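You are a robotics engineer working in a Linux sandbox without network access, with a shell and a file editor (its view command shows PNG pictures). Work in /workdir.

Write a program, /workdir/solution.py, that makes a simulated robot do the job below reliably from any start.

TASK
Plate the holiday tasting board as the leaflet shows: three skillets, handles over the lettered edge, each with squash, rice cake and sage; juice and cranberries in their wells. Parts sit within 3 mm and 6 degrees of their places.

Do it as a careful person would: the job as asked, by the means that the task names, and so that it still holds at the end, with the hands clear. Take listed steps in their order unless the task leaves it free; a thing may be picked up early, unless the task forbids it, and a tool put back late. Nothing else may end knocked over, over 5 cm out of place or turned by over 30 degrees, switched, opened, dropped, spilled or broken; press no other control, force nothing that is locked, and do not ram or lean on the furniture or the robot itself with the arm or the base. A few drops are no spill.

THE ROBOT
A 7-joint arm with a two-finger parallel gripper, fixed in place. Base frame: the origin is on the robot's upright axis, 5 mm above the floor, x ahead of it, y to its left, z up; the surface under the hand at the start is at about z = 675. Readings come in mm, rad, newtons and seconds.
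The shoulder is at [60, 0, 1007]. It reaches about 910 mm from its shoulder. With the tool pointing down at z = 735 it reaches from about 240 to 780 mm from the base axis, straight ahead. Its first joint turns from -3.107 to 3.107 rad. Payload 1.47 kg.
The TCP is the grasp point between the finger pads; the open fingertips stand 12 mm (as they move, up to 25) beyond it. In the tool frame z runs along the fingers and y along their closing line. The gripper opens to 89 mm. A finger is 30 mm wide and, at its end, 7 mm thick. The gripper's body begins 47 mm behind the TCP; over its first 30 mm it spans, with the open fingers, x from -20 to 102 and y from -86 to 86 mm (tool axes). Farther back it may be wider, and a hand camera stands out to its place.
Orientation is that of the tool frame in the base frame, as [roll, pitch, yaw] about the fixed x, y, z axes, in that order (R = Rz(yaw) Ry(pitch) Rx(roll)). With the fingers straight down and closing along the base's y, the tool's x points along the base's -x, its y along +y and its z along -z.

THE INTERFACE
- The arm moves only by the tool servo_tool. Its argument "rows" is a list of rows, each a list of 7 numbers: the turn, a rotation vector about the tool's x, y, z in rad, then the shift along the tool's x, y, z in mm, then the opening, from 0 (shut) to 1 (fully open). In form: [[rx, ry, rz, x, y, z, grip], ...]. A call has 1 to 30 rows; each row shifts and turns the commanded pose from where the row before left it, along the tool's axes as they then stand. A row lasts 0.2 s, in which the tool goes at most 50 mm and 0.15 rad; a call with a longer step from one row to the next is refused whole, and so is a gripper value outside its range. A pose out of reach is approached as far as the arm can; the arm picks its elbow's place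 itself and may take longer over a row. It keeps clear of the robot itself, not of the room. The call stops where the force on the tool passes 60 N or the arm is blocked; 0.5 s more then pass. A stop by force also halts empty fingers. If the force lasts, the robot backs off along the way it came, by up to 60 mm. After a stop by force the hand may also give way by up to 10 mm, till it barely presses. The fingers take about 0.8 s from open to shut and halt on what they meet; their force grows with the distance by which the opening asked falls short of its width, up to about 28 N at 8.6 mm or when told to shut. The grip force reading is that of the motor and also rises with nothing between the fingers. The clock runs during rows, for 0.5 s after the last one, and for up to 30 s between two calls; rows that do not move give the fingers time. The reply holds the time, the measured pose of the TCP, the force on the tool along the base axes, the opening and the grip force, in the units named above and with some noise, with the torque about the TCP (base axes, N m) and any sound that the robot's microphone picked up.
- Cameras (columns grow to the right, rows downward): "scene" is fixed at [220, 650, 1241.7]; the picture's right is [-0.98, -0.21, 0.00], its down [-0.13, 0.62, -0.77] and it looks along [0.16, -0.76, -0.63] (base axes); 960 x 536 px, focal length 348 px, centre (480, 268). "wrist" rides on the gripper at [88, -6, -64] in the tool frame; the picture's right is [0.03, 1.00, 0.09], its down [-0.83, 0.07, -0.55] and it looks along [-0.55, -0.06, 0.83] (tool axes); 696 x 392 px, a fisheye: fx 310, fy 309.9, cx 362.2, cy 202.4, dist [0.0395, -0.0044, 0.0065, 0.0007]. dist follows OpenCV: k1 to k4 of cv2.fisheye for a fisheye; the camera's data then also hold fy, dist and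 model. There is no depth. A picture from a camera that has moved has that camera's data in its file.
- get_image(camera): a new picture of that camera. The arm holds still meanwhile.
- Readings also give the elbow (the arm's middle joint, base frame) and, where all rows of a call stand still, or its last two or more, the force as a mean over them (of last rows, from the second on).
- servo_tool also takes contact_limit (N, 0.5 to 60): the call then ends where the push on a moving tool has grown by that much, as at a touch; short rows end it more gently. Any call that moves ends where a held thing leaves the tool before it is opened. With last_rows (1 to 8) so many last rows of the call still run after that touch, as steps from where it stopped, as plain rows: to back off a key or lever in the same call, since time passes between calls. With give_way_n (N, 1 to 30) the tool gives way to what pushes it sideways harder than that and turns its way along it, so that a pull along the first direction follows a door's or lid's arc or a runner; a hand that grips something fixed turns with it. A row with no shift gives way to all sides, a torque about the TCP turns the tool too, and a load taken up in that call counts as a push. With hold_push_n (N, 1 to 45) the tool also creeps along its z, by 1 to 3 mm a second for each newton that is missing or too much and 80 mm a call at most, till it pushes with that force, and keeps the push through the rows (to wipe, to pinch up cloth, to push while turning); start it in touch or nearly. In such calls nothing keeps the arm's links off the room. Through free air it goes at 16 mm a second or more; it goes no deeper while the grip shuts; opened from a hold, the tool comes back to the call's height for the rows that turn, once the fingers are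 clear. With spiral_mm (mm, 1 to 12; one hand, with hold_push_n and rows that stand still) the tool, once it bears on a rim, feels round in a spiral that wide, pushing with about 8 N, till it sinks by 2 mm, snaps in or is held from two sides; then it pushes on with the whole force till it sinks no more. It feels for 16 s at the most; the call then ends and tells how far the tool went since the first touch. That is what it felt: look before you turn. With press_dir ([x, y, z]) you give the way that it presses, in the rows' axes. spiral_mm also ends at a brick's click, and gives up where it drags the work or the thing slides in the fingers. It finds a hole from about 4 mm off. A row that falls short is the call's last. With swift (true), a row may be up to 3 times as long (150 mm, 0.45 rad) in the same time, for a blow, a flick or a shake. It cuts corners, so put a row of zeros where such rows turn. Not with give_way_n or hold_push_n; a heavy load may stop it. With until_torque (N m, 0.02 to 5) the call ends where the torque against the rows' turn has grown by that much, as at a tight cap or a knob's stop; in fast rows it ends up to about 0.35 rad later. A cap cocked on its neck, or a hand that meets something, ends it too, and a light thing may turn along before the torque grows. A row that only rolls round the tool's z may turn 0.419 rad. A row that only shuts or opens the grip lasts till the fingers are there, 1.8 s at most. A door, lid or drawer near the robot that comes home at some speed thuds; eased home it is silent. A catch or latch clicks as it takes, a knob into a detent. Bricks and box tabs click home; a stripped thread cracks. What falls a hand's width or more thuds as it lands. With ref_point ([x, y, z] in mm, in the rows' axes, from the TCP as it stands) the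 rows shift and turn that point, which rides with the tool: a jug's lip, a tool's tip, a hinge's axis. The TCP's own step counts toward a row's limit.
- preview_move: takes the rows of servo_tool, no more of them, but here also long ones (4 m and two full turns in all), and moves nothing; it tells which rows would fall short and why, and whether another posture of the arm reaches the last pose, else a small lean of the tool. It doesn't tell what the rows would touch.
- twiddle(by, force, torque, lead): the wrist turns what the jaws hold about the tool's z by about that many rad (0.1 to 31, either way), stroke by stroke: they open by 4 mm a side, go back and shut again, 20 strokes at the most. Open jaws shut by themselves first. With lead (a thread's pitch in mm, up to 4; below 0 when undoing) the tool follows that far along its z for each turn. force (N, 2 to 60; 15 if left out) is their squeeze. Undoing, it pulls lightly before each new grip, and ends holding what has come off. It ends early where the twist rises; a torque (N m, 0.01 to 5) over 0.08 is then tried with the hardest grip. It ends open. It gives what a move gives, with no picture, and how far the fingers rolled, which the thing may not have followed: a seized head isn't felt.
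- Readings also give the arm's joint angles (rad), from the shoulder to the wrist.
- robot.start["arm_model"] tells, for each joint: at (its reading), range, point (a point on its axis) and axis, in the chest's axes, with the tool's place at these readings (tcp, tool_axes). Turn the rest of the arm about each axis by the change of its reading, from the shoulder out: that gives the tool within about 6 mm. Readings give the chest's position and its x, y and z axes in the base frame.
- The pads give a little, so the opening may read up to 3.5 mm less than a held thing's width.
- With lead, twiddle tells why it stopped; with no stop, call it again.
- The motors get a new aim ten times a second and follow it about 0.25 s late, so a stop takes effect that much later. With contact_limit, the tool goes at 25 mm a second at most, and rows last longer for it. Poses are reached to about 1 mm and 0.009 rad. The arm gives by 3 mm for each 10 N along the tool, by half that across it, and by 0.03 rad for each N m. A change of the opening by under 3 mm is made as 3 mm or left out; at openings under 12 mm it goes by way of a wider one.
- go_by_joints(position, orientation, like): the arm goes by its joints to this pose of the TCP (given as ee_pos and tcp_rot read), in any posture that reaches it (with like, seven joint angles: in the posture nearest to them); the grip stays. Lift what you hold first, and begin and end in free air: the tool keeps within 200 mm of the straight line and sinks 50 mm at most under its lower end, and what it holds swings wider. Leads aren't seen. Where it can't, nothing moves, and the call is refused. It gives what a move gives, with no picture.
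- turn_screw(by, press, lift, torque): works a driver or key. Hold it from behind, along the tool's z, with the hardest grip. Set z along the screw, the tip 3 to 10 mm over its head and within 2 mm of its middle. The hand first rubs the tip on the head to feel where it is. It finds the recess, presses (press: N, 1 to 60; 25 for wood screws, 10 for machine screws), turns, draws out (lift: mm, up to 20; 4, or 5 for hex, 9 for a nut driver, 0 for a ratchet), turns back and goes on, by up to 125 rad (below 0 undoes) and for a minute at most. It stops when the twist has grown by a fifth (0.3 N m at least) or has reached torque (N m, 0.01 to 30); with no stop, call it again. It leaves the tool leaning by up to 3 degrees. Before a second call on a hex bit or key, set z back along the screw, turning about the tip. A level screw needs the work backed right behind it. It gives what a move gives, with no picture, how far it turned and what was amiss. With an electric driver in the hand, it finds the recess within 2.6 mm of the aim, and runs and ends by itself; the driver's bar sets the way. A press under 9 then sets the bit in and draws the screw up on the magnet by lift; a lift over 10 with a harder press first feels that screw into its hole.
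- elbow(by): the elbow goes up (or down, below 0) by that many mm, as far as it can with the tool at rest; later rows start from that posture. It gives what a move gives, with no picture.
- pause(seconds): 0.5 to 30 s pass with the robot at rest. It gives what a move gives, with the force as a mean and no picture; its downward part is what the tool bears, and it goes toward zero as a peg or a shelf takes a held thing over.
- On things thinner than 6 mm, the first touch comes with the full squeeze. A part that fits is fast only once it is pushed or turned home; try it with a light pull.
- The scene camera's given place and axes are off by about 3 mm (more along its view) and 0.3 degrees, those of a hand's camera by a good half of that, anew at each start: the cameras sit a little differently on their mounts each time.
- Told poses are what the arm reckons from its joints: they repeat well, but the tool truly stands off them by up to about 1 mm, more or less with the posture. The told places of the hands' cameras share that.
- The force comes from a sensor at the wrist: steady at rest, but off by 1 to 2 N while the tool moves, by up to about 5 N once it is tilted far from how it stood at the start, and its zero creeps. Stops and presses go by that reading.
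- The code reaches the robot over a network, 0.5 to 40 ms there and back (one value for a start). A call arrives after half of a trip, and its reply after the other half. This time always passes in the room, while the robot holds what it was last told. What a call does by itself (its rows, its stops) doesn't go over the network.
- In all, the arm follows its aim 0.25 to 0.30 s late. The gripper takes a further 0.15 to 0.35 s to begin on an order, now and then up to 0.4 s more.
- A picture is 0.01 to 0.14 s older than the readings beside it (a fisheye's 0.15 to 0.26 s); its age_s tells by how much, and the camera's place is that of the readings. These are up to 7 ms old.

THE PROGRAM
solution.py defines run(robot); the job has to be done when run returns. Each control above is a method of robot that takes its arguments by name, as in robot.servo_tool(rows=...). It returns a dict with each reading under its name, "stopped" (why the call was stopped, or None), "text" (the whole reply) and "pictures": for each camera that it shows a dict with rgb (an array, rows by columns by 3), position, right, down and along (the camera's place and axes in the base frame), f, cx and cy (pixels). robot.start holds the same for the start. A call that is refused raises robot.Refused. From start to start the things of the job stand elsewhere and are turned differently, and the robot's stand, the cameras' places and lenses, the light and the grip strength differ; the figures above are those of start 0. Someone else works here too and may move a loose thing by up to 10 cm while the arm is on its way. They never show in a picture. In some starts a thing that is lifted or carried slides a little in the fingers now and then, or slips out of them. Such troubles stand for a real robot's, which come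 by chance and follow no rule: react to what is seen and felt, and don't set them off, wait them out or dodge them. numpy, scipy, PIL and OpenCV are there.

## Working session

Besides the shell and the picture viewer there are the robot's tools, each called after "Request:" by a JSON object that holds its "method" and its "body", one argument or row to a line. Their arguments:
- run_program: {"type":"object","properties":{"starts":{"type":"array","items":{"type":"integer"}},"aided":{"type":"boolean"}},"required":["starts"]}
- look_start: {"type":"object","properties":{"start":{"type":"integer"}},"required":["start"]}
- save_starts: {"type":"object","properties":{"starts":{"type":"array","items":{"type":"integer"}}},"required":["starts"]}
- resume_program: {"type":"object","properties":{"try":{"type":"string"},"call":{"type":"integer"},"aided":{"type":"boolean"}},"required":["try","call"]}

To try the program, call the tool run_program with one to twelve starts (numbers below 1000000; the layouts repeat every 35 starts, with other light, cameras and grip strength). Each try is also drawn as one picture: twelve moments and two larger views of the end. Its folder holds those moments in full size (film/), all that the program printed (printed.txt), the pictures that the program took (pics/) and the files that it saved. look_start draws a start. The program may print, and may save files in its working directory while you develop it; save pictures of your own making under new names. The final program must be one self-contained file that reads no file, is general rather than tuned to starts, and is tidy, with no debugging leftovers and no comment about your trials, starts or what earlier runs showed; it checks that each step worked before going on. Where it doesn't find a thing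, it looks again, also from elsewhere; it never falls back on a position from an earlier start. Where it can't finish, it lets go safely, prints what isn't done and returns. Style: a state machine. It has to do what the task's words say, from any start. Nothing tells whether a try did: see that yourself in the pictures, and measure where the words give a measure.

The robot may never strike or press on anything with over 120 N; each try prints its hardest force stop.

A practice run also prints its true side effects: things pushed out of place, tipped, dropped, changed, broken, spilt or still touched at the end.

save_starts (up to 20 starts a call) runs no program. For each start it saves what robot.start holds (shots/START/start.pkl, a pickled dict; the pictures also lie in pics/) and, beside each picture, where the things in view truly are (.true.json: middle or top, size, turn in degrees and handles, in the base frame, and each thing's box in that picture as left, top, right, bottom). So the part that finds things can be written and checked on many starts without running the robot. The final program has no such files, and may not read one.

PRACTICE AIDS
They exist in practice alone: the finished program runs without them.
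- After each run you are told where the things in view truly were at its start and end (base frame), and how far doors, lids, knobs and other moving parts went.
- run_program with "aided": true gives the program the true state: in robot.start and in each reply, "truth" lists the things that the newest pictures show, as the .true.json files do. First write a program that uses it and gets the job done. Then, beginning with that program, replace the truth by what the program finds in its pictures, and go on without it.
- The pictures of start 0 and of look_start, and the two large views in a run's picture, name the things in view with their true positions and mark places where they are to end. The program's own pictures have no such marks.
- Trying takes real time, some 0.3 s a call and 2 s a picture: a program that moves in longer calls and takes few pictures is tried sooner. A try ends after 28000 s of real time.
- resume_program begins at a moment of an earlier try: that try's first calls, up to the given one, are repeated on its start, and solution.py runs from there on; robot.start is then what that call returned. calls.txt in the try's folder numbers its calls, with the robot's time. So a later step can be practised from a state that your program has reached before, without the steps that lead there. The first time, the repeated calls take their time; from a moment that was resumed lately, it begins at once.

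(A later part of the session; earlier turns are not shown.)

```bash
cd /workdir && wc -l src/*.py && cat build.sh && cat src/a_core.py
```

```text
  261 src/a_core.py
  244 src/b_things.py
  546 src/c_vision.py
  286 src/d_plan.py
  594 src/e_job.py
 1931 total
#!/bin/bash
cd /workdir
if [ "$1" = dev ]; then cat src/*.py dev/logwrap.py $2 > solution.py; else cat src/*.py > solution.py; fi
python -c "import solution" && wc -l solution.py; rm -rf __pycache__
"""Plates the holiday tasting board as its leaflet shows.

The hand's camera finds the table, the board and the parts. A state machine then takes the parts
in the leaflet's order (skillets, squash, rice cakes, sage, then pot and bottles), and for each
one looks, grips, carries, sets down and measures the result. Lengths are in mm, angles in rad.
"""
from dataclasses import dataclass, field
from enum import Enum, auto
from functools import cached_property, lru_cache, partial
from itertools import combinations_with_replacement, product

import cv2
import numpy as np
from scipy import ndimage
from scipy.optimize import least_squares
from scipy.spatial.transform import Rotation

# ---------------------------------------------------------------------------------- geometry

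UP = np.array([0.0, 0.0, 1.0])
DOWNWARD = np.diag([1.0, -1.0, -1.0])
SHOULDER = np.array([60.0, 0.0, 1007.0])


def wrap(angle, period=2 * np.pi):
    return (angle + period / 2) % period - period / 2


def norm(vector):
    return np.linalg.norm(vector, axis=-1)


def heading(angle):
    return np.stack([np.cos(angle), np.sin(angle), np.zeros_like(angle)], axis=-1)


def circle(count):
    return heading(np.linspace(0, 2 * np.pi, count, endpoint=False))


def grid(xs, ys, zs):
    return np.stack(np.meshgrid(xs, ys, zs), axis=-1).reshape(-1, 3).astype(float)


def about(axis, angle):
    return Rotation.from_euler(axis, angle).as_matrix()


def azimuth(point):
    return np.arctan2(point[1] - SHOULDER[1], point[0] - SHOULDER[0])


def span(point):
    """Level distance from the shoulder."""
    return norm((point - SHOULDER)[:2])


def polar(distance, angle, z):
    return SHOULDER * [1, 1, 0] + distance * heading(angle) + z * UP


class Pose:
    """A rigid placement: position p and rotation matrix R."""

    def __init__(self, p=(0.0, 0.0, 0.0), R=None):
        self.p = np.array(p, float)
        self.R = np.eye(3) if R is None else R

    def __matmul__(self, other):
        if isinstance(other, Pose):
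            return Pose(self.p + self.R @ other.p, self.R @ other.R)
        return self.p + np.asarray(other) @ self.R.T

    def inverse(self):
        return Pose(-self.p @ self.R, self.R.T)

    def shifted(self, step):
        return Pose(self.p + step, self.R)

    def at_height(self, z):
        return Pose([self.p[0], self.p[1], z], self.R)

    @property
    def yaw(self):
        return np.arctan2(self.R[1, 0], self.R[0, 0])

    @property
    def tilt(self):
        """Angle between the z axis and straight up."""
        return np.arccos(np.clip(self.R[2, 2], -1, 1))


def apart(a, b):
    """Level distance between two poses."""
    return norm((a.p - b.p)[:2])


def upright(point, yaw=0.0):
    cos, sin = np.cos(yaw), np.sin(yaw)
    return Pose(point, np.array([[cos, -sin, 0.0], [sin, cos, 0.0], [0.0, 0.0, 1.0]]))


def tool_pose(point, yaw, pitch=0.0, roll=0.0):
    """Fingers down, camera on the side of yaw; pitch swings the fingers to that side."""
    return Pose(point, DOWNWARD @ about("ZYX", [-yaw, pitch, roll]))


def tool_angles(pose):
    """Yaw (counted from the arm's own direction, as the last joint does), pitch and roll."""
    yaw, pitch, roll = Rotation.from_matrix(DOWNWARD @ pose.R).as_euler("ZYX")
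    return np.array([wrap(-yaw - azimuth(pose.p)), pitch, roll])


# --------------------------------------------------------------------------------------- arm

UPPER_ARM, FOREARM, WRIST_OFFSET, TOOL_LENGTH = 297.7, 351.2, 76.0, 247.0
FULL_OPENING = 89.0
WRIST_REACH = 640.0
FARTHEST = 900.0  # nothing farther from the shoulder can be taken


class Setback(Exception):
    """A step did not work out."""


def tip_length(opening):
    """How far the fingertips stand beyond the TCP: they swing on links of 55 mm."""
    return np.sqrt(55.0 ** 2 - ((opening - 18.3) / 2) ** 2) - 29.7


def wrist_centre(pose):
    """The wrist's centre, from the shoulder, with the wrist's offset turned outward."""
    axis = pose.R[:, 2]
    flange = pose.p - TOOL_LENGTH * axis - SHOULDER
    across = flange - (flange @ axis) * axis
    return flange - WRIST_OFFSET * across / max(norm(across), 1.0)


def spare_reach(pose):
    return WRIST_REACH - norm(wrist_centre(pose))


def elbow_up_joints(pose):
    """Rough joint angles that reach the pose with the elbow straight up."""
    wrist = wrist_centre(pose)
    d = np.clip(norm(wrist), 140.0, WRIST_REACH)
    lift = np.arccos((UPPER_ARM ** 2 + d ** 2 - FOREARM ** 2) / (2 * UPPER_ARM * d))
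    bend = np.arccos((d ** 2 - UPPER_ARM ** 2 - FOREARM ** 2) / (2 * UPPER_ARM * FOREARM))
    shoulder = np.arctan2(norm(wrist[:2]), wrist[2]) - lift - 0.177
    elbow = bend + 0.4
    base = np.arctan2(wrist[1], wrist[0])
    lean = np.arcsin(pose.R[:, 2] @ heading(base))
    return [base, shoulder, 0.0, elbow, 0.0, np.pi - shoulder - elbow - lean, wrap(base - pose.yaw)]


class Arm:
    """Moves the tool through poses of the base frame and keeps the latest readings."""

    def __init__(self, robot):
        self.robot = robot
        self.read(robot.start)
        self.aim = self.pose
        self.asked_opening = FULL_OPENING

    def read(self, reply):
        self.pose = Pose(reply["ee_pos"], about("xyz", reply["tcp_rot"]))
        self.opening = reply["opening"]
        self.squeeze = reply["finger_force"]
        self.force = np.array(reply["ft_force"])
        self.joints = reply["joint angles"]
        self.stopped = reply["stopped"]

    def rows(self, poses):
        grip = min(1.0, max(0.0, self.asked_opening / FULL_OPENING))
        steps = [a.inverse() @ b for a, b in zip([self.aim] + poses, poses)]
        return [[float(v) for v in (*Rotation.from_matrix(s.R).as_rotvec(), *s.p, grip)]
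                for s in steps]

    def divide(self, waypoints, step):
        poses = []
        for a, b in zip([self.aim] + waypoints, waypoints):
            turn = Rotation.from_matrix(a.R.T @ b.R).as_rotvec()
            count = max(1, int(np.ceil(max(norm(b.p - a.p) / step, norm(turn) / 0.148))))
            poses += [Pose(a.p + t * (b.p - a.p), a.R @ Rotation.from_rotvec(t * turn).as_matrix())
                      for t in np.arange(1, count + 1) / count]
        return poses

    def move(self, waypoints, step=48.0, settle=0, touch=None):
        """Goes through the waypoints by rows of at most step; False if it was stopped."""
        poses = self.divide(waypoints, step)
        poses += poses[-1:] * settle
        guard = {} if touch is None else {"contact_limit": touch}
        for first in range(0, len(poses), 30):
            batch = poses[first:first + 30]
            self.read(self.robot.servo_tool(rows=self.rows(batch), **guard))
            miss = batch[-1].inverse() @ self.pose
            if self.stopped or norm(miss.p) > 5 or Rotation.from_matrix(miss.R).magnitude() > 0.04:
                self.aim = self.aim_after_stop([self.aim] + batch)
                return False
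            self.aim = batch[-1]
        if settle:
            self.ease_aim()
        return True

    def aim_after_stop(self, poses):
        """A stop leaves the commanded pose on the rows' line, level with the tool."""
        a, b = poses[0], poses[-1]
        way = b.p - a.p
        if np.abs(a.R - b.R).max() > 0.02 or norm(way) < 0.5:
            return self.pose
        point = a.p + way * ((self.pose.p - a.p) @ way) / (way @ way)
        return Pose(point, b.R) if norm(point - self.pose.p) < 2 else self.pose

    def ease_aim(self):
        """Keeps the record of the commanded pose from drifting away from the measured one."""
        miss = self.aim.inverse() @ self.pose
        self.aim = self.aim @ Pose(0.25 * miss.p, (Rotation.from_matrix(miss.R) ** 0.25).as_matrix())

    def can_reach(self, waypoints):
        kept = np.unique(np.linspace(0, len(waypoints) - 1, 30).round().astype(int))
        try:
            reply = self.robot.preview_move(rows=self.rows([waypoints[i] for i in kept]))
        except self.robot.Refused:
            return False
        return "row" not in str(reply.get("would fall short", ""))

    def set_opening(self, opening):
        self.asked_opening = min(opening, FULL_OPENING)
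        self.read(self.robot.servo_tool(rows=[[0.0] * 6 + self.rows([self.aim])[0][6:]]))
        if self.stopped:
            self.aim = self.pose

    def grip(self, asked):
        """Closes to this opening, and on in small steps till the jaws bear on something."""
        for _ in range(6):
            self.set_opening(asked)
            self.read(self.robot.pause(seconds=0.5))
            if self.squeeze > 1.3:
                return
            asked -= 0.7 - self.squeeze / 2.7
            self.set_opening(self.opening + 3.5)

    @property
    def gripping(self):
        return self.squeeze > 0.45 and self.opening > 2 and "left the tool" not in (self.stopped or "")

    def raise_elbow(self, pose):
        """Goes by the joints to the pose, in the posture that leaves the joints most room."""
        angles = Rotation.from_matrix(pose.R).as_euler("xyz")
        try:
            self.read(self.robot.go_by_joints(position=pose.p.tolist(), orientation=angles.tolist(),
                                              like=[float(q) for q in elbow_up_joints(pose)]))
        except self.robot.Refused:
            return False
        self.aim = self.pose if self.stopped else pose
        return not self.stopped

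    @property
    def twisted(self):
        return abs(self.joints[2]) > 1.3 or abs(self.joints[4]) > 2.0
```

```bash
cd /workdir && cat src/b_things.py
```

```text
# ------------------------------------------------------------------------------------ things
# Proportions for a board of 320 x 180 x 22. The real width and height factors are measured.
# A part's frame stands in the middle of its foot; a skillet's handle lies along -y, as does the
# board's lettered edge; the sage's long leaves lie along x.

BOARD_HALF = (160.0, 90.0)
BOARD_THICKNESS = 22.0
TRAY_FLOOR, TRAY_RIM = 3.3, 11.2
LEAFLET_DEPTH, LEAFLET_HEIGHT = 0.34, 0.58  # shares of its width
POT_WINDOW = 19.5  # radius of the clear middle of the lid

# half-widths at distances from the middle; the leaf's are shares of its length
SKILLET_HANDLE = [(45, 7.3), (55, 6.1), (77.8, 8.25), (82, 7.1), (85, 4.1), (86, 0)]
SAGE_LEAF = [(0.38, 0.25), (0.55, 0.283), (0.68, 0.265), (0.8, 0.21), (0.92, 0.11), (1.0, 0)]
SAGE_LEAF_LENGTHS, SAGE_LEAF_HEIGHT = [24.0, 21.3], 4.5

# x, y and radius of the board's wells
SKILLET_WELLS = [(-102.0, -28.0, 34.7), (0.0, -28.0, 34.7), (102.0, -28.0, 34.7)]
BOTTLE_WELLS = [(0.0, 55.7, 17.6), (-61.3, 55.7, 17.6), (-122.6, 55.7, 17.6)]
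POT_WELLS = [(97.5, 53.8, 24.3)]
WELLS = SKILLET_WELLS + BOTTLE_WELLS + POT_WELLS


@dataclass(frozen=True, eq=False)
class Kind:
    name: str
    profile: tuple       # (radius, height) of the outline, from the foot up
    wells: list          # where the parts of this kind belong
    seat: float          # height of the foot over the board's top when it is in place
    period: float = 0.0  # the turn after which it looks the same again; 0 if round
    food: bool = False   # comes on the tray
    pinch: float = 13.0  # how far under its width the jaws are asked to close
    tolerance: float = 2.0  # seen farther than this from its place, it is set down anew
    standing: "Kind" = None  # for a thing that lies on its side: what it is once it stands

    @property
    def radius(self):
        return max(r for r, _ in self.profile)

    @property
    def height(self):
        return self.profile[-1][1]


SKILLET = Kind("skillet", ((33.3, 0), (33.6, 8), (42.0, 21), (41.6, 22)), SKILLET_WELLS, -8.0,
               period=2 * np.pi, tolerance=2.3)
SQUASH = Kind("squash", ((22.5, 0), (24.3, 3), (24.3, 13), (22.5, 16)), SKILLET_WELLS, -4.0,
              food=True, pinch=1.1)
RICE = Kind("rice cake", ((19.0, 0), (20.0, 2), (20.0, 18), (19.0, 20)), SKILLET_WELLS, 12.0,
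            food=True, pinch=3.5)
SAGE = Kind("sage", ((24.0, 0), (24.0, 6), (7.5, 8), (7.5, 20)), SKILLET_WELLS, 31.5,
            period=np.pi, food=True, pinch=0.8)
POT = Kind("cranberry pot", ((20.5, 0), (24.0, 29), (25.5, 30), (25.5, 35)), POT_WELLS, -6.3,
           pinch=0.55)
BOTTLE = Kind("juice bottle", ((15.5, 0), (16.7, 2), (16.7, 55), (14.5, 63), (8.7, 73), (9.2, 74),
                               (9.2, 86)), BOTTLE_WELLS, -8.0, tolerance=2.8)
KINDS = [SKILLET, SQUASH, RICE, SAGE, POT, BOTTLE]
STACK = [SKILLET, SQUASH, RICE, SAGE]


def on_its_side(kind):
    """The frame then stands on the ground under the thing's middle, with x toward its top."""
    return Kind(f"fallen {kind.name}", ((kind.height / 2, 0), (kind.height / 2, 2 * kind.radius)), [], 0.0,
                period=2 * np.pi, food=kind.food, pinch=kind.pinch, standing=kind)


FALLEN = {kind: on_its_side(kind) for kind in (RICE, BOTTLE)}


@dataclass(eq=False)
class Part:
    kind: Kind
    pose: Pose
    well: int = None      # which of its kind's wells it has been set down at
    placed: bool = False  # and was seen to sit right
    held: bool = False
    lost: bool = False    # its pose is only where to begin looking
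    dangles: bool = False  # a skillet that has swung down in the fingers
    missed_at: Pose = None  # where it was not seen under the fingers
    tries: int = 0
    failed_grasps: list = field(default_factory=list)


class World:
    """What is known of the table and the things on it."""

    def __init__(self):
        self.table = None    # height of its top
        self.board = None    # pose of the middle of its top
        self.leaflet = None  # pose of the middle of its lower edge, x to the rear
        self.leaflet_width = 0.0
        self.wide = 1.0
        self.tall = 1.0
        self.parts = []
        self.handles_slip = False  # a skillet has swung down when held by its handle
        self.well_shifts = {}  # how far each well is seen off the board's pose, from close by
        self.tray_spots = []   # points known to lie on the tray's floor
        self.table_spots = []  # and on the table's top

    @property
    def scale(self):
        return np.array([self.wide, self.wide, self.tall])

    def of_kind(self, kind):
        return [part for part in self.parts if part.kind is kind]

    def place(self, kind, well):
        x, y, _ = kind.wells[well]
        place = self.board @ Pose(self.scale * [x, y, kind.seat])
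        return place.shifted(self.well_shifts.get(kind.wells[well], 0.0))

    def centres(self, kind, well):
        """What a part is centred on: its place on the board, and each part that lies under it."""
        below = [self.at_well(k, well) for k in STACK[:STACK.index(kind)]] if kind.food else []
        return [self.place(kind, well)] + [part.pose for part in below if part is not None]

    def goal(self, kind, well):
        """The place, shifted halfway to the parts under it."""
        place, *below = self.centres(kind, well)
        middle = np.mean([pose.p for pose in below or [place]], axis=0)
        return place.shifted((middle - place.p) * [0.5, 0.5, 0])

    def error(self, part):
        """How far, and by what angle, a part is off its place."""
        centres, period = self.centres(part.kind, part.well), part.kind.period
        return (max(apart(part.pose, centre) for centre in centres),
                abs(wrap(part.pose.yaw - self.board.yaw, period)) if period else 0.0)

    def ground(self, kind):
        """The height at which parts of this kind stand to begin with."""
        return self.table + kind.food * TRAY_FLOOR * self.tall

    def supports(self, kind, point):
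        """The heights at which a part of this kind can stand level at this point."""
        if not self.over_board(point):
            return {self.table, self.ground(kind)}
        for well in range(len(kind.wells)):
            if apart(self.place(kind, well), Pose(point)) < (20 if kind.food else 4):
                top = next((k for k in STACK if not self.at_well(k, well)), kind) if kind.food else kind
                return {self.place(top, well).p[2]}
        return {self.board.p[2]}

    def stood_up(self, fallen):
        """Where the frame of a fallen thing goes, in the frame that it has once it stands."""
        return Pose([fallen.height / 2 * self.wide, 0, fallen.radius * self.tall], about("y", -np.pi / 2))

    def at_well(self, kind, well):
        return next((part for part in self.of_kind(kind) if part.well == well), None)

    def is_filled(self, kind, well):
        return any(part.placed and part.well == well for part in self.of_kind(kind))

    def over_board(self, point, margin=0.0):
        return all(np.abs((self.board.inverse() @ point)[:2]) < self.wide * np.array(BOARD_HALF) + margin)

    def is_astray(self, part):
        """Whether a part has come to lie aslant, on its side, or on the board but not at a well."""
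        return part.well is None and not part.lost and bool(
            part.kind.standing or part.pose.tilt > 0.01 or self.over_board(part.pose.p, part.kind.radius / 2))

    def middle(self, kind, pose):
        return pose @ (self.scale * [0, -22 if kind is SKILLET else 0, kind.height / 2])

    def move_board(self, pose, well_shifts):
        """Takes in a new sight of the board; what has been set down on it goes along."""
        offsets = {part: self.place(part.kind, part.well).inverse() @ part.pose
                   for part in self.parts if part.well is not None}
        self.board, self.well_shifts = pose, well_shifts
        for part, offset in offsets.items():
            part.pose = self.place(part.kind, part.well) @ offset

    def obstacles(self, without=None):
        """Upright blocks with rounded corners: x, y, yaw, half sizes, rounding, top."""
        blocks = [(0, 0, 0, 5000, 5000, 0, self.table)]

        def add(pose, x, y, half_x, half_y, rounding, top):
            at = pose @ (self.scale * [x, y, top])
            blocks.append((at[0], at[1], pose.yaw, half_x * self.wide, half_y * self.wide,
                           rounding * self.wide, at[2]))

        if self.board is not None:
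            add(self.board, 0, 0, *BOARD_HALF, 0, 0)
        if self.leaflet is not None:
            depth, height = self.leaflet_width * np.array([LEAFLET_DEPTH, LEAFLET_HEIGHT])
            for t in np.arange(12) / 12:
                at = self.leaflet @ [(1.15 + t) * depth / 2, 0, (t + 1 / 12) * height]
                blocks.append((at[0], at[1], self.leaflet.yaw, (1.15 - t) * depth / 2,
                               self.leaflet_width / 2 + 8, 3, at[2]))
        for part in self.parts:
            if part is without or part.lost:
                continue
            if part.kind is SKILLET:
                add(part.pose, 0, -60, 0, 18, 8.5, 22)
            if part.kind.standing:
                add(part.pose, 0, 0, part.kind.radius * self.tall / self.wide, part.kind.height / 2, 0,
                    part.kind.height * self.wide / self.tall)
            elif part.kind is SKILLET and without is not None and without.kind.food:
                for turn in np.arange(16) * np.pi / 8:
                    add(part.pose @ upright(0 * UP, turn), 40.3, 0, 0, 7, 1.7, 22)
            else:
                for radius, z in part.kind.profile[1:]:
                    add(part.pose, 0, 0, 0, 0, radius, z)
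        return Obstacles(np.array(blocks, float))


class Obstacles:
    def __init__(self, blocks):
        self.blocks = blocks

    def gaps(self, points):
        """Level distance from each point to each block near them, and its height over the block."""
        middle = points[:, :2].mean(axis=0)
        extent = norm(points[:, :2] - middle).max() + 40
        b = self.blocks
        b = b[norm(b[:, :2] - middle) < extent + norm(b[:, 3:5]) + b[:, 5]]
        dx, dy = points[:, :1] - b[:, 0], points[:, 1:2] - b[:, 1]
        cos, sin = np.cos(b[:, 2]), np.sin(b[:, 2])
        u = np.maximum(np.abs(cos * dx + sin * dy) - b[:, 3], 0)
        v = np.maximum(np.abs(cos * dy - sin * dx) - b[:, 4], 0)
        return np.hypot(u, v) - b[:, 5], points[:, 2:] - b[:, 6]

    def clearance(self, points):
        aside, above = self.gaps(points)
        return np.where(aside > 0, np.maximum(aside, above), above).min()

    def lift_needed(self, points, margin_aside, margin_above):
        aside, above = self.gaps(points)
        return (margin_above - above)[aside < margin_aside].max()


def part_shapes(world, kind):
    """The convex pieces of a part, each as a set of points."""
    if kind.standing:
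        return [world.stood_up(kind).inverse() @ part_points(world, kind.standing)]
    ring = circle(16)
    shapes = [np.vstack([ring * radius + z * UP for radius, z in kind.profile] + [ring * kind.radius / 2])]
    if kind is SKILLET:
        shapes.append(grid([-8, 8], np.linspace(-86, -42, 5), [13, 21]))
    return [shape * world.scale for shape in shapes]


def part_points(world, kind):
    return np.vstack(part_shapes(world, kind))
```

```bash
cd /workdir && sed -n 1,300p src/c_vision.py
```

```text
# ------------------------------------------------------------------------------------ seeing
# A colour is (light, red, yellow): the logs of the brightness, of red / green and of green / blue.

CHANNEL_WEIGHTS = np.float32([1.0, 3.0, 1.5])
ANY_CHANGE, LIGHTER, LESS_BLUE = np.array([[0, 0, 0], [1, 0, 0], [-1, 1 / 3, 2 / 3]])
FAINT_EDGE, PLAIN_EDGE = 0.025, 0.12  # changes of colour in a mm
FIELD_OF_VIEW = np.radians(61)


class View:
    """One picture of the hand's camera; hidden lists the point sets that stand in its way."""

    def __init__(self, picture, mount, hidden):
        axes = np.column_stack([picture["right"], picture["down"], picture["along"]])
        self.told = Pose(picture["position"], Rotation.from_matrix(axes).as_matrix())
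        self.pose = self.told @ mount
        self.focal = np.float32([picture["f"], picture["fy"]])
        self.centre = np.float32([picture["cx"], picture["cy"]])
        self.lens = np.float32([*picture["dist"][::-1], 1.0])
        r, g, b = cv2.split(np.log(blur(picture["rgb"], 0.7) + 8))
        self.colour = cv2.merge([(r + g + b) / 3, r - g, g - b])
        self.clear = np.zeros_like(r)
        rim = np.sin(FIELD_OF_VIEW) * circle(48) + np.cos(FIELD_OF_VIEW) * UP
        for points, value in [(self.pose @ rim, 1.0)] + [(points, 0.0) for points in hidden]:
            cv2.fillConvexPoly(self.clear, cv2.convexHull(np.int32(self.project(points))), value)
        self.clear = cv2.erode(self.clear, np.ones((9, 9)))

    def project(self, points):
        ray = np.float32(points - self.pose.p) @ np.float32(self.pose.R)
        aside = np.hypot(ray[..., 0], ray[..., 1]) + 1e-6
        angle = np.minimum(np.arctan2(aside, ray[..., 2]), 1.3)
        stretch = angle * np.polyval(self.lens, angle ** 2) / aside
        return self.centre + self.focal * ray[..., :2] * stretch[..., None]

    def sample(self, points, *layers):
        """What the layers hold where a table of points shows in the picture."""
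        pixels = self.project(points)
        return [cv2.remap(layer, pixels, None, cv2.INTER_LINEAR) for layer in layers]

    def shows(self, points):
        return self.sample(points[None], self.clear)[0][0] > 0.99

    @cached_property
    def grain(self):
        detail = blur(self.colour[..., 0], 1.0) - blur(self.colour[..., 0], 4.0)
        return self.clear * detail / np.sqrt(blur(detail ** 2, 6.0) + 0.01 ** 2)


def blur(image, sigma):
    return cv2.GaussianBlur(np.float32(image), (0, 0), sigma)


def square(centre, half, step):
    line = np.arange(-half, half + step / 2, step)
    return centre + grid(line, line, [0]).reshape(len(line), len(line), 3)


@dataclass
class Outline:
    """Points on a thing's edges, with level normals that point outward."""
    points: np.ndarray
    normals: np.ndarray
    changes: np.ndarray  # how the colour changes on the way out

    def __add__(self, other):
        return Outline(np.vstack([self.points, other.points]), np.vstack([self.normals, other.normals]),
                       np.vstack([self.changes, other.changes]))

    def at(self, pose):
        return Outline(pose @ self.points, self.normals @ pose.R.T, self.changes)


def ring_outline(centre, radius, count=60, change=ANY_CHANGE):
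    return Outline(centre + radius * circle(count), circle(count), np.tile(change, (count, 1)))


def line_outline(corners, z, spacing):
    """Along corners that run anticlockwise round the thing."""
    corners = np.array(corners, float)
    run = np.r_[0, np.cumsum(norm(np.diff(corners, axis=0)))]
    stops = np.linspace(0, run[-1], round(run[-1] / spacing) + 1)
    points = np.column_stack([np.interp(stops, run, axis) for axis in corners.T] + [0 * stops + z])
    normals = np.cross(np.gradient(points, axis=0), UP)
    return Outline(points, normals / norm(normals)[:, None], np.zeros_like(points))


def tongue_outline(half_widths, yaw, z, spacing):
    """A leaf or handle that points along yaw, from its half-widths at some distances."""
    corners = [(d, -w) for d, w in half_widths] + list(half_widths[-2::-1])
    return line_outline(corners, z, spacing).at(upright([0, 0, 0], yaw))


def scaled(outlines, scale):
    whole = sum(outlines[1:], outlines[0])
    return Outline(whole.points * scale, whole.normals, whole.changes)


def board_outline(wide):
    outlines = [ring_outline([x, y, 0], r, round(2 * r), LIGHTER) for x, y, r in WELLS]
    x, y = BOARD_HALF
    for side in (1, -1):
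        outlines.append(line_outline(side * np.array([(15 - x, -y), (x - 15, -y)]), 0, 5))
        outlines.append(line_outline(side * np.array([(x, 15 - y), (x, y - 15)]), 0, 5))
    return scaled(outlines, wide)


def part_outline(kind, scale, eye=1e6 * UP, change=ANY_CHANGE):
    """The edges that a part shows to an eye at this place of the part's own frame."""
    if kind is SAGE:
        return scaled([tongue_outline(length * np.array(SAGE_LEAF), i * np.pi / 2, SAGE_LEAF_HEIGHT, 1.5)
                       for i, length in enumerate(2 * SAGE_LEAF_LENGTHS)], scale)
    if kind.standing:
        side = [((z - kind.radius) * scale[2], r * scale[0])
                for r, z in [(0, 0), *kind.standing.profile, (0, kind.standing.height)]]
        return tongue_outline(side, 0.0, kind.height / 2 * scale[0], 2.5)
    radii, heights = np.array(kind.profile[-2:] if kind is BOTTLE else kind.profile).T
    eye, normals = eye / scale, circle(60)
    widest = ((radii - (normals @ eye)[:, None]) / (eye[2] - heights)).argmax(axis=1)
    points = radii[widest, None] * normals + heights[widest, None] * UP
    outlines = [Outline(points, normals, np.tile(change, (len(points), 1)))]
    if kind is SKILLET:
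        outlines.append(tongue_outline(SKILLET_HANDLE, -np.pi / 2, 20.5, 2.0))
    if kind is POT:
        outlines.append(ring_outline(kind.height * UP, POT_WINDOW))
    return scaled(outlines, scale)


class Patch:
    """A level square of the workplace, as the views together show it from above.

    Edges are kept as complex numbers with twice the angle of their normals, so that light-dark
    and dark-light count alike; a clear edge has a length near 1.
    """

    def __init__(self, views, centre, half, step):
        self.step = step
        self.points = square(centre, half, step)
        size = len(self.points)
        self.colour = np.zeros((size, size, 3), np.float32)
        self.edges = np.zeros((size, size), np.complex64)
        weights = np.full((size, size), 1e-9, np.float32)
        for view in views:
            reach = 1.6 * (view.pose.p[2] - centre[2])
            low, high = (np.clip(self.cell(view.pose.p + d), 0, size) for d in (-reach, reach))
            window = np.s_[low[1]:high[1], low[0]:high[0]]
            if min(high - low) < 5:
                continue
            colour, clear = view.sample(self.points[window], view.colour, view.clear)
            sight = view.pose.p - self.points[window]
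            weight = cv2.erode(np.floor(clear + 0.01), np.ones((7, 7))) * np.float32(
                (sight[..., 2] / norm(sight)) ** 4 * (300 / norm(sight)) ** 2)
            along_y, along_x = np.gradient(blur(colour, 0.8) * CHANNEL_WEIGHTS, axis=(0, 1))
            slopes = (along_x + 1j * along_y) ** 2
            self.edges[window] += weight * slopes.sum(axis=2) / (np.abs(slopes).sum(axis=2) + 0.05 ** 2)
            self.colour[window] += weight[..., None] * colour
            weights[window] += weight
        self.colour /= weights[..., None]
        self.edges /= weights
        self.seen = weights > 1e-3

    def cell(self, points):
        """Column and row."""
        return np.rint((points[..., :2] - self.points[0, 0, :2]) / self.step).astype(int)

    def lookup(self, layer, points):
        cells = np.clip(self.cell(points), 0, len(layer) - 1)
        return layer[cells[..., 1], cells[..., 0]]

    def response(self, outline):
        """For each cell: how well the edges follow the outline when it is centred there."""
        half = int(norm(outline.points[:, :2]).max() / self.step) + 3
        kernel = np.zeros((2 * half + 1, 2 * half + 1), np.complex64)
        column, row = np.rint(outline.points[:, :2] / self.step).astype(int).T + half
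        np.add.at(kernel, (row, column), (outline.normals @ [1, 1j, 0]) ** 2 / len(row))
        return sum(cv2.filter2D(np.float32(part(self.edges)), -1, np.float32(part(kernel)),
                                borderType=cv2.BORDER_CONSTANT) for part in (np.real, np.imag))

    def peaks(self, response, least, count):
        tops = (response > least) & (response == ndimage.maximum_filter(response, int(20 / self.step)))
        return self.points[tops][np.argsort(-response[tops])[:count]]

    def best_match(self, outline, centres, yaws):
        """The score and pose, out of these centres and yaws, at which the outline fits best."""
        best = (-1.0, None)
        for yaw in yaws:
            turned = outline.at(upright([0, 0, 0], yaw))
            edges = self.lookup(self.edges, centres[:, None] + turned.points)
            scores = (edges * (turned.normals @ [1, -1j, 0]) ** 2).real.mean(axis=1)
            if scores.max() > best[0]:
                best = (scores.max(), upright(centres[scores.argmax()], yaw))
        return best


def trace(view, outline, reach, faintest=FAINT_EDGE):
    """Looks across the outline for the true edge: which points have one, and the rays to them."""
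    offsets = np.arange(-reach - 2, reach + 2.01, 0.125)
    lines = outline.points[:, None] + offsets[:, None] * outline.normals[:, None]
    colour, clear = view.sample(lines, view.colour, view.clear)
    slopes = ndimage.gaussian_filter(colour, (0.8, 4, 0), order=(0, 1, 0)) / 0.125
    strength = np.where(outline.changes.any(axis=1, keepdims=True),
                        (slopes * outline.changes[:, None]).sum(axis=2), norm(slopes * CHANNEL_WEIGHTS))
    tops = (strength == ndimage.maximum_filter1d(strength, 5)) & (np.abs(offsets) <= reach)
    strength = tops * strength * (1 - 0.5 * (offsets / reach) ** 2)
    found = (clear.min(axis=1) > 0.99) & (strength.max(axis=1) > faintest)
    return found, view.pose.inverse() @ lines[found, strength.argmax(axis=1)[found]]


def misfit(camera, outline, found, rays):
    """How far outside the outline the traced rays pass."""
    points, rays = outline.points[found], rays @ camera.R.T
    hits = camera.p + rays * ((points - camera.p)[:, 2] / rays[:, 2])[:, None]
    return ((hits - points) * outline.normals[found]).sum(axis=1)


def fit_outline(view, outline, pose, *, reach=3.5, uneven=0.0, faintest=FAINT_EDGE, fewest=40,
                true_size=False, turn=partial(upright, 0 * UP)):
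    """Shifts and turns the pose till the outline lies on the view's edges.

    Returns the pose, and the share of the outline's visible points, counted as fewest at least,
    that then lie on an edge.
    """
    def moved(x):
        return pose @ Pose([x[0], x[1], 0]) @ turn(x[2] / 50)

    def misfits(x):
        return misfit(view.pose, outline.at(moved(x)), *traced) - (0 if true_size else x[3])

    x = np.zeros(4)
    for within in (reach, 2.0, 1.5):
        traced = trace(view, outline.at(moved(x)), max(within, 1.5 + uneven), faintest)
        x = least_squares(lambda x: np.r_[misfits(x), [0.1, 0.1, 0.1, 1.0] * x], x,
                          loss="cauchy", f_scale=within / 4 + 1.5 * uneven).x
    visible = view.shows(moved(x) @ outline.points).sum()
    return moved(x), (np.abs(misfits(x)) < 0.7 + 0.6 * uneven).sum() / max(visible, fewest)


def pair_sum(layers):
    """The sum of the products of each layer with each other one."""
    return (np.sum(layers, axis=0) ** 2 - np.square(layers).sum(axis=0)).sum()


def find_table(views):
    """The height of the table's top: there the views agree best on the wood's grain."""
    points = square(np.mean([view.pose.p for view in views], axis=0), 480, 8)

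    def agreement(depth):
        return pair_sum([view.sample(points - depth * UP, view.grain) for view in views])

    return points[0, 0, 2] - max(np.arange(230, 600, 2.0), key=agreement)


def find_board(views, near, half, wides):
    """The best match for the board's wells and edges: score, pose and width factor."""
    patch = Patch(views, near, half, 2.0)
    rims = [patch.response(ring_outline(0 * UP, wide * radius))
            for wide in wides[::3] for radius in (SKILLET_WELLS[0][2], SKILLET.radius)]
    centres = patch.peaks(np.max(rims, axis=0), -1.0, 14)
    matches = []
    for wide in wides:
        for x, y, _ in SKILLET_WELLS:
            from_well = Pose([-x * wide, -y * wide, 0])
            score, pose = patch.best_match(board_outline(wide).at(from_well), centres,
                                           np.radians(np.arange(0, 360, 1.5)))
            matches.append((score, pose @ from_well, wide))
    return max(matches, key=lambda match: match[0])


def covered(view, world, parts, growth):
    """Marks the pixels that these parts cover."""
    marks = np.zeros_like(view.clear)
    for part in parts:
        for shape in part_shapes(world, part.kind):
            pixels = view.project(part.pose @ (shape * growth))
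            cv2.fillConvexPoly(marks, cv2.convexHull(np.int32(pixels)), 1.0)
    return marks


def bare_board_outline(view, world, centre, radius):
    """The board's edges round a point that stand out in this view and are not behind parts."""
    cover = covered(view, world, [part for part in world.parts if not (part.held or part.lost)], [1.2, 1.2, 1.05])
    outline = board_outline(world.wide)
    edges = outline.at(world.board)
    side_shows = ((view.pose.p - edges.points) * edges.normals).sum(axis=1) > 0
    kept = ((view.sample(edges.points[None], cover)[0][0] < 0.5)
            & (norm(edges.points - centre) < radius) & (outline.changes.any(axis=1) | ~side_shows))
    return Outline(outline.points[kept], outline.normals[kept], outline.changes[kept])


def measure_board(view, world, point, radius):
    """The board's pose by its edges round this point; None if it is seen not to be there."""
    outline = bare_board_outline(view, world, point, radius)
    if view.shows(world.board @ outline.points).sum() < 15:
        return world.board
    frame = Pose(point, world.board.R)
    from_frame = frame.inverse() @ world.board
    seen, share = fit_outline(view, outline.at(from_frame), frame, reach=2.0, fewest=15, true_size=True)
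    return seen @ from_frame if share > 0.45 and apart(seen, frame) < 3 else None
```

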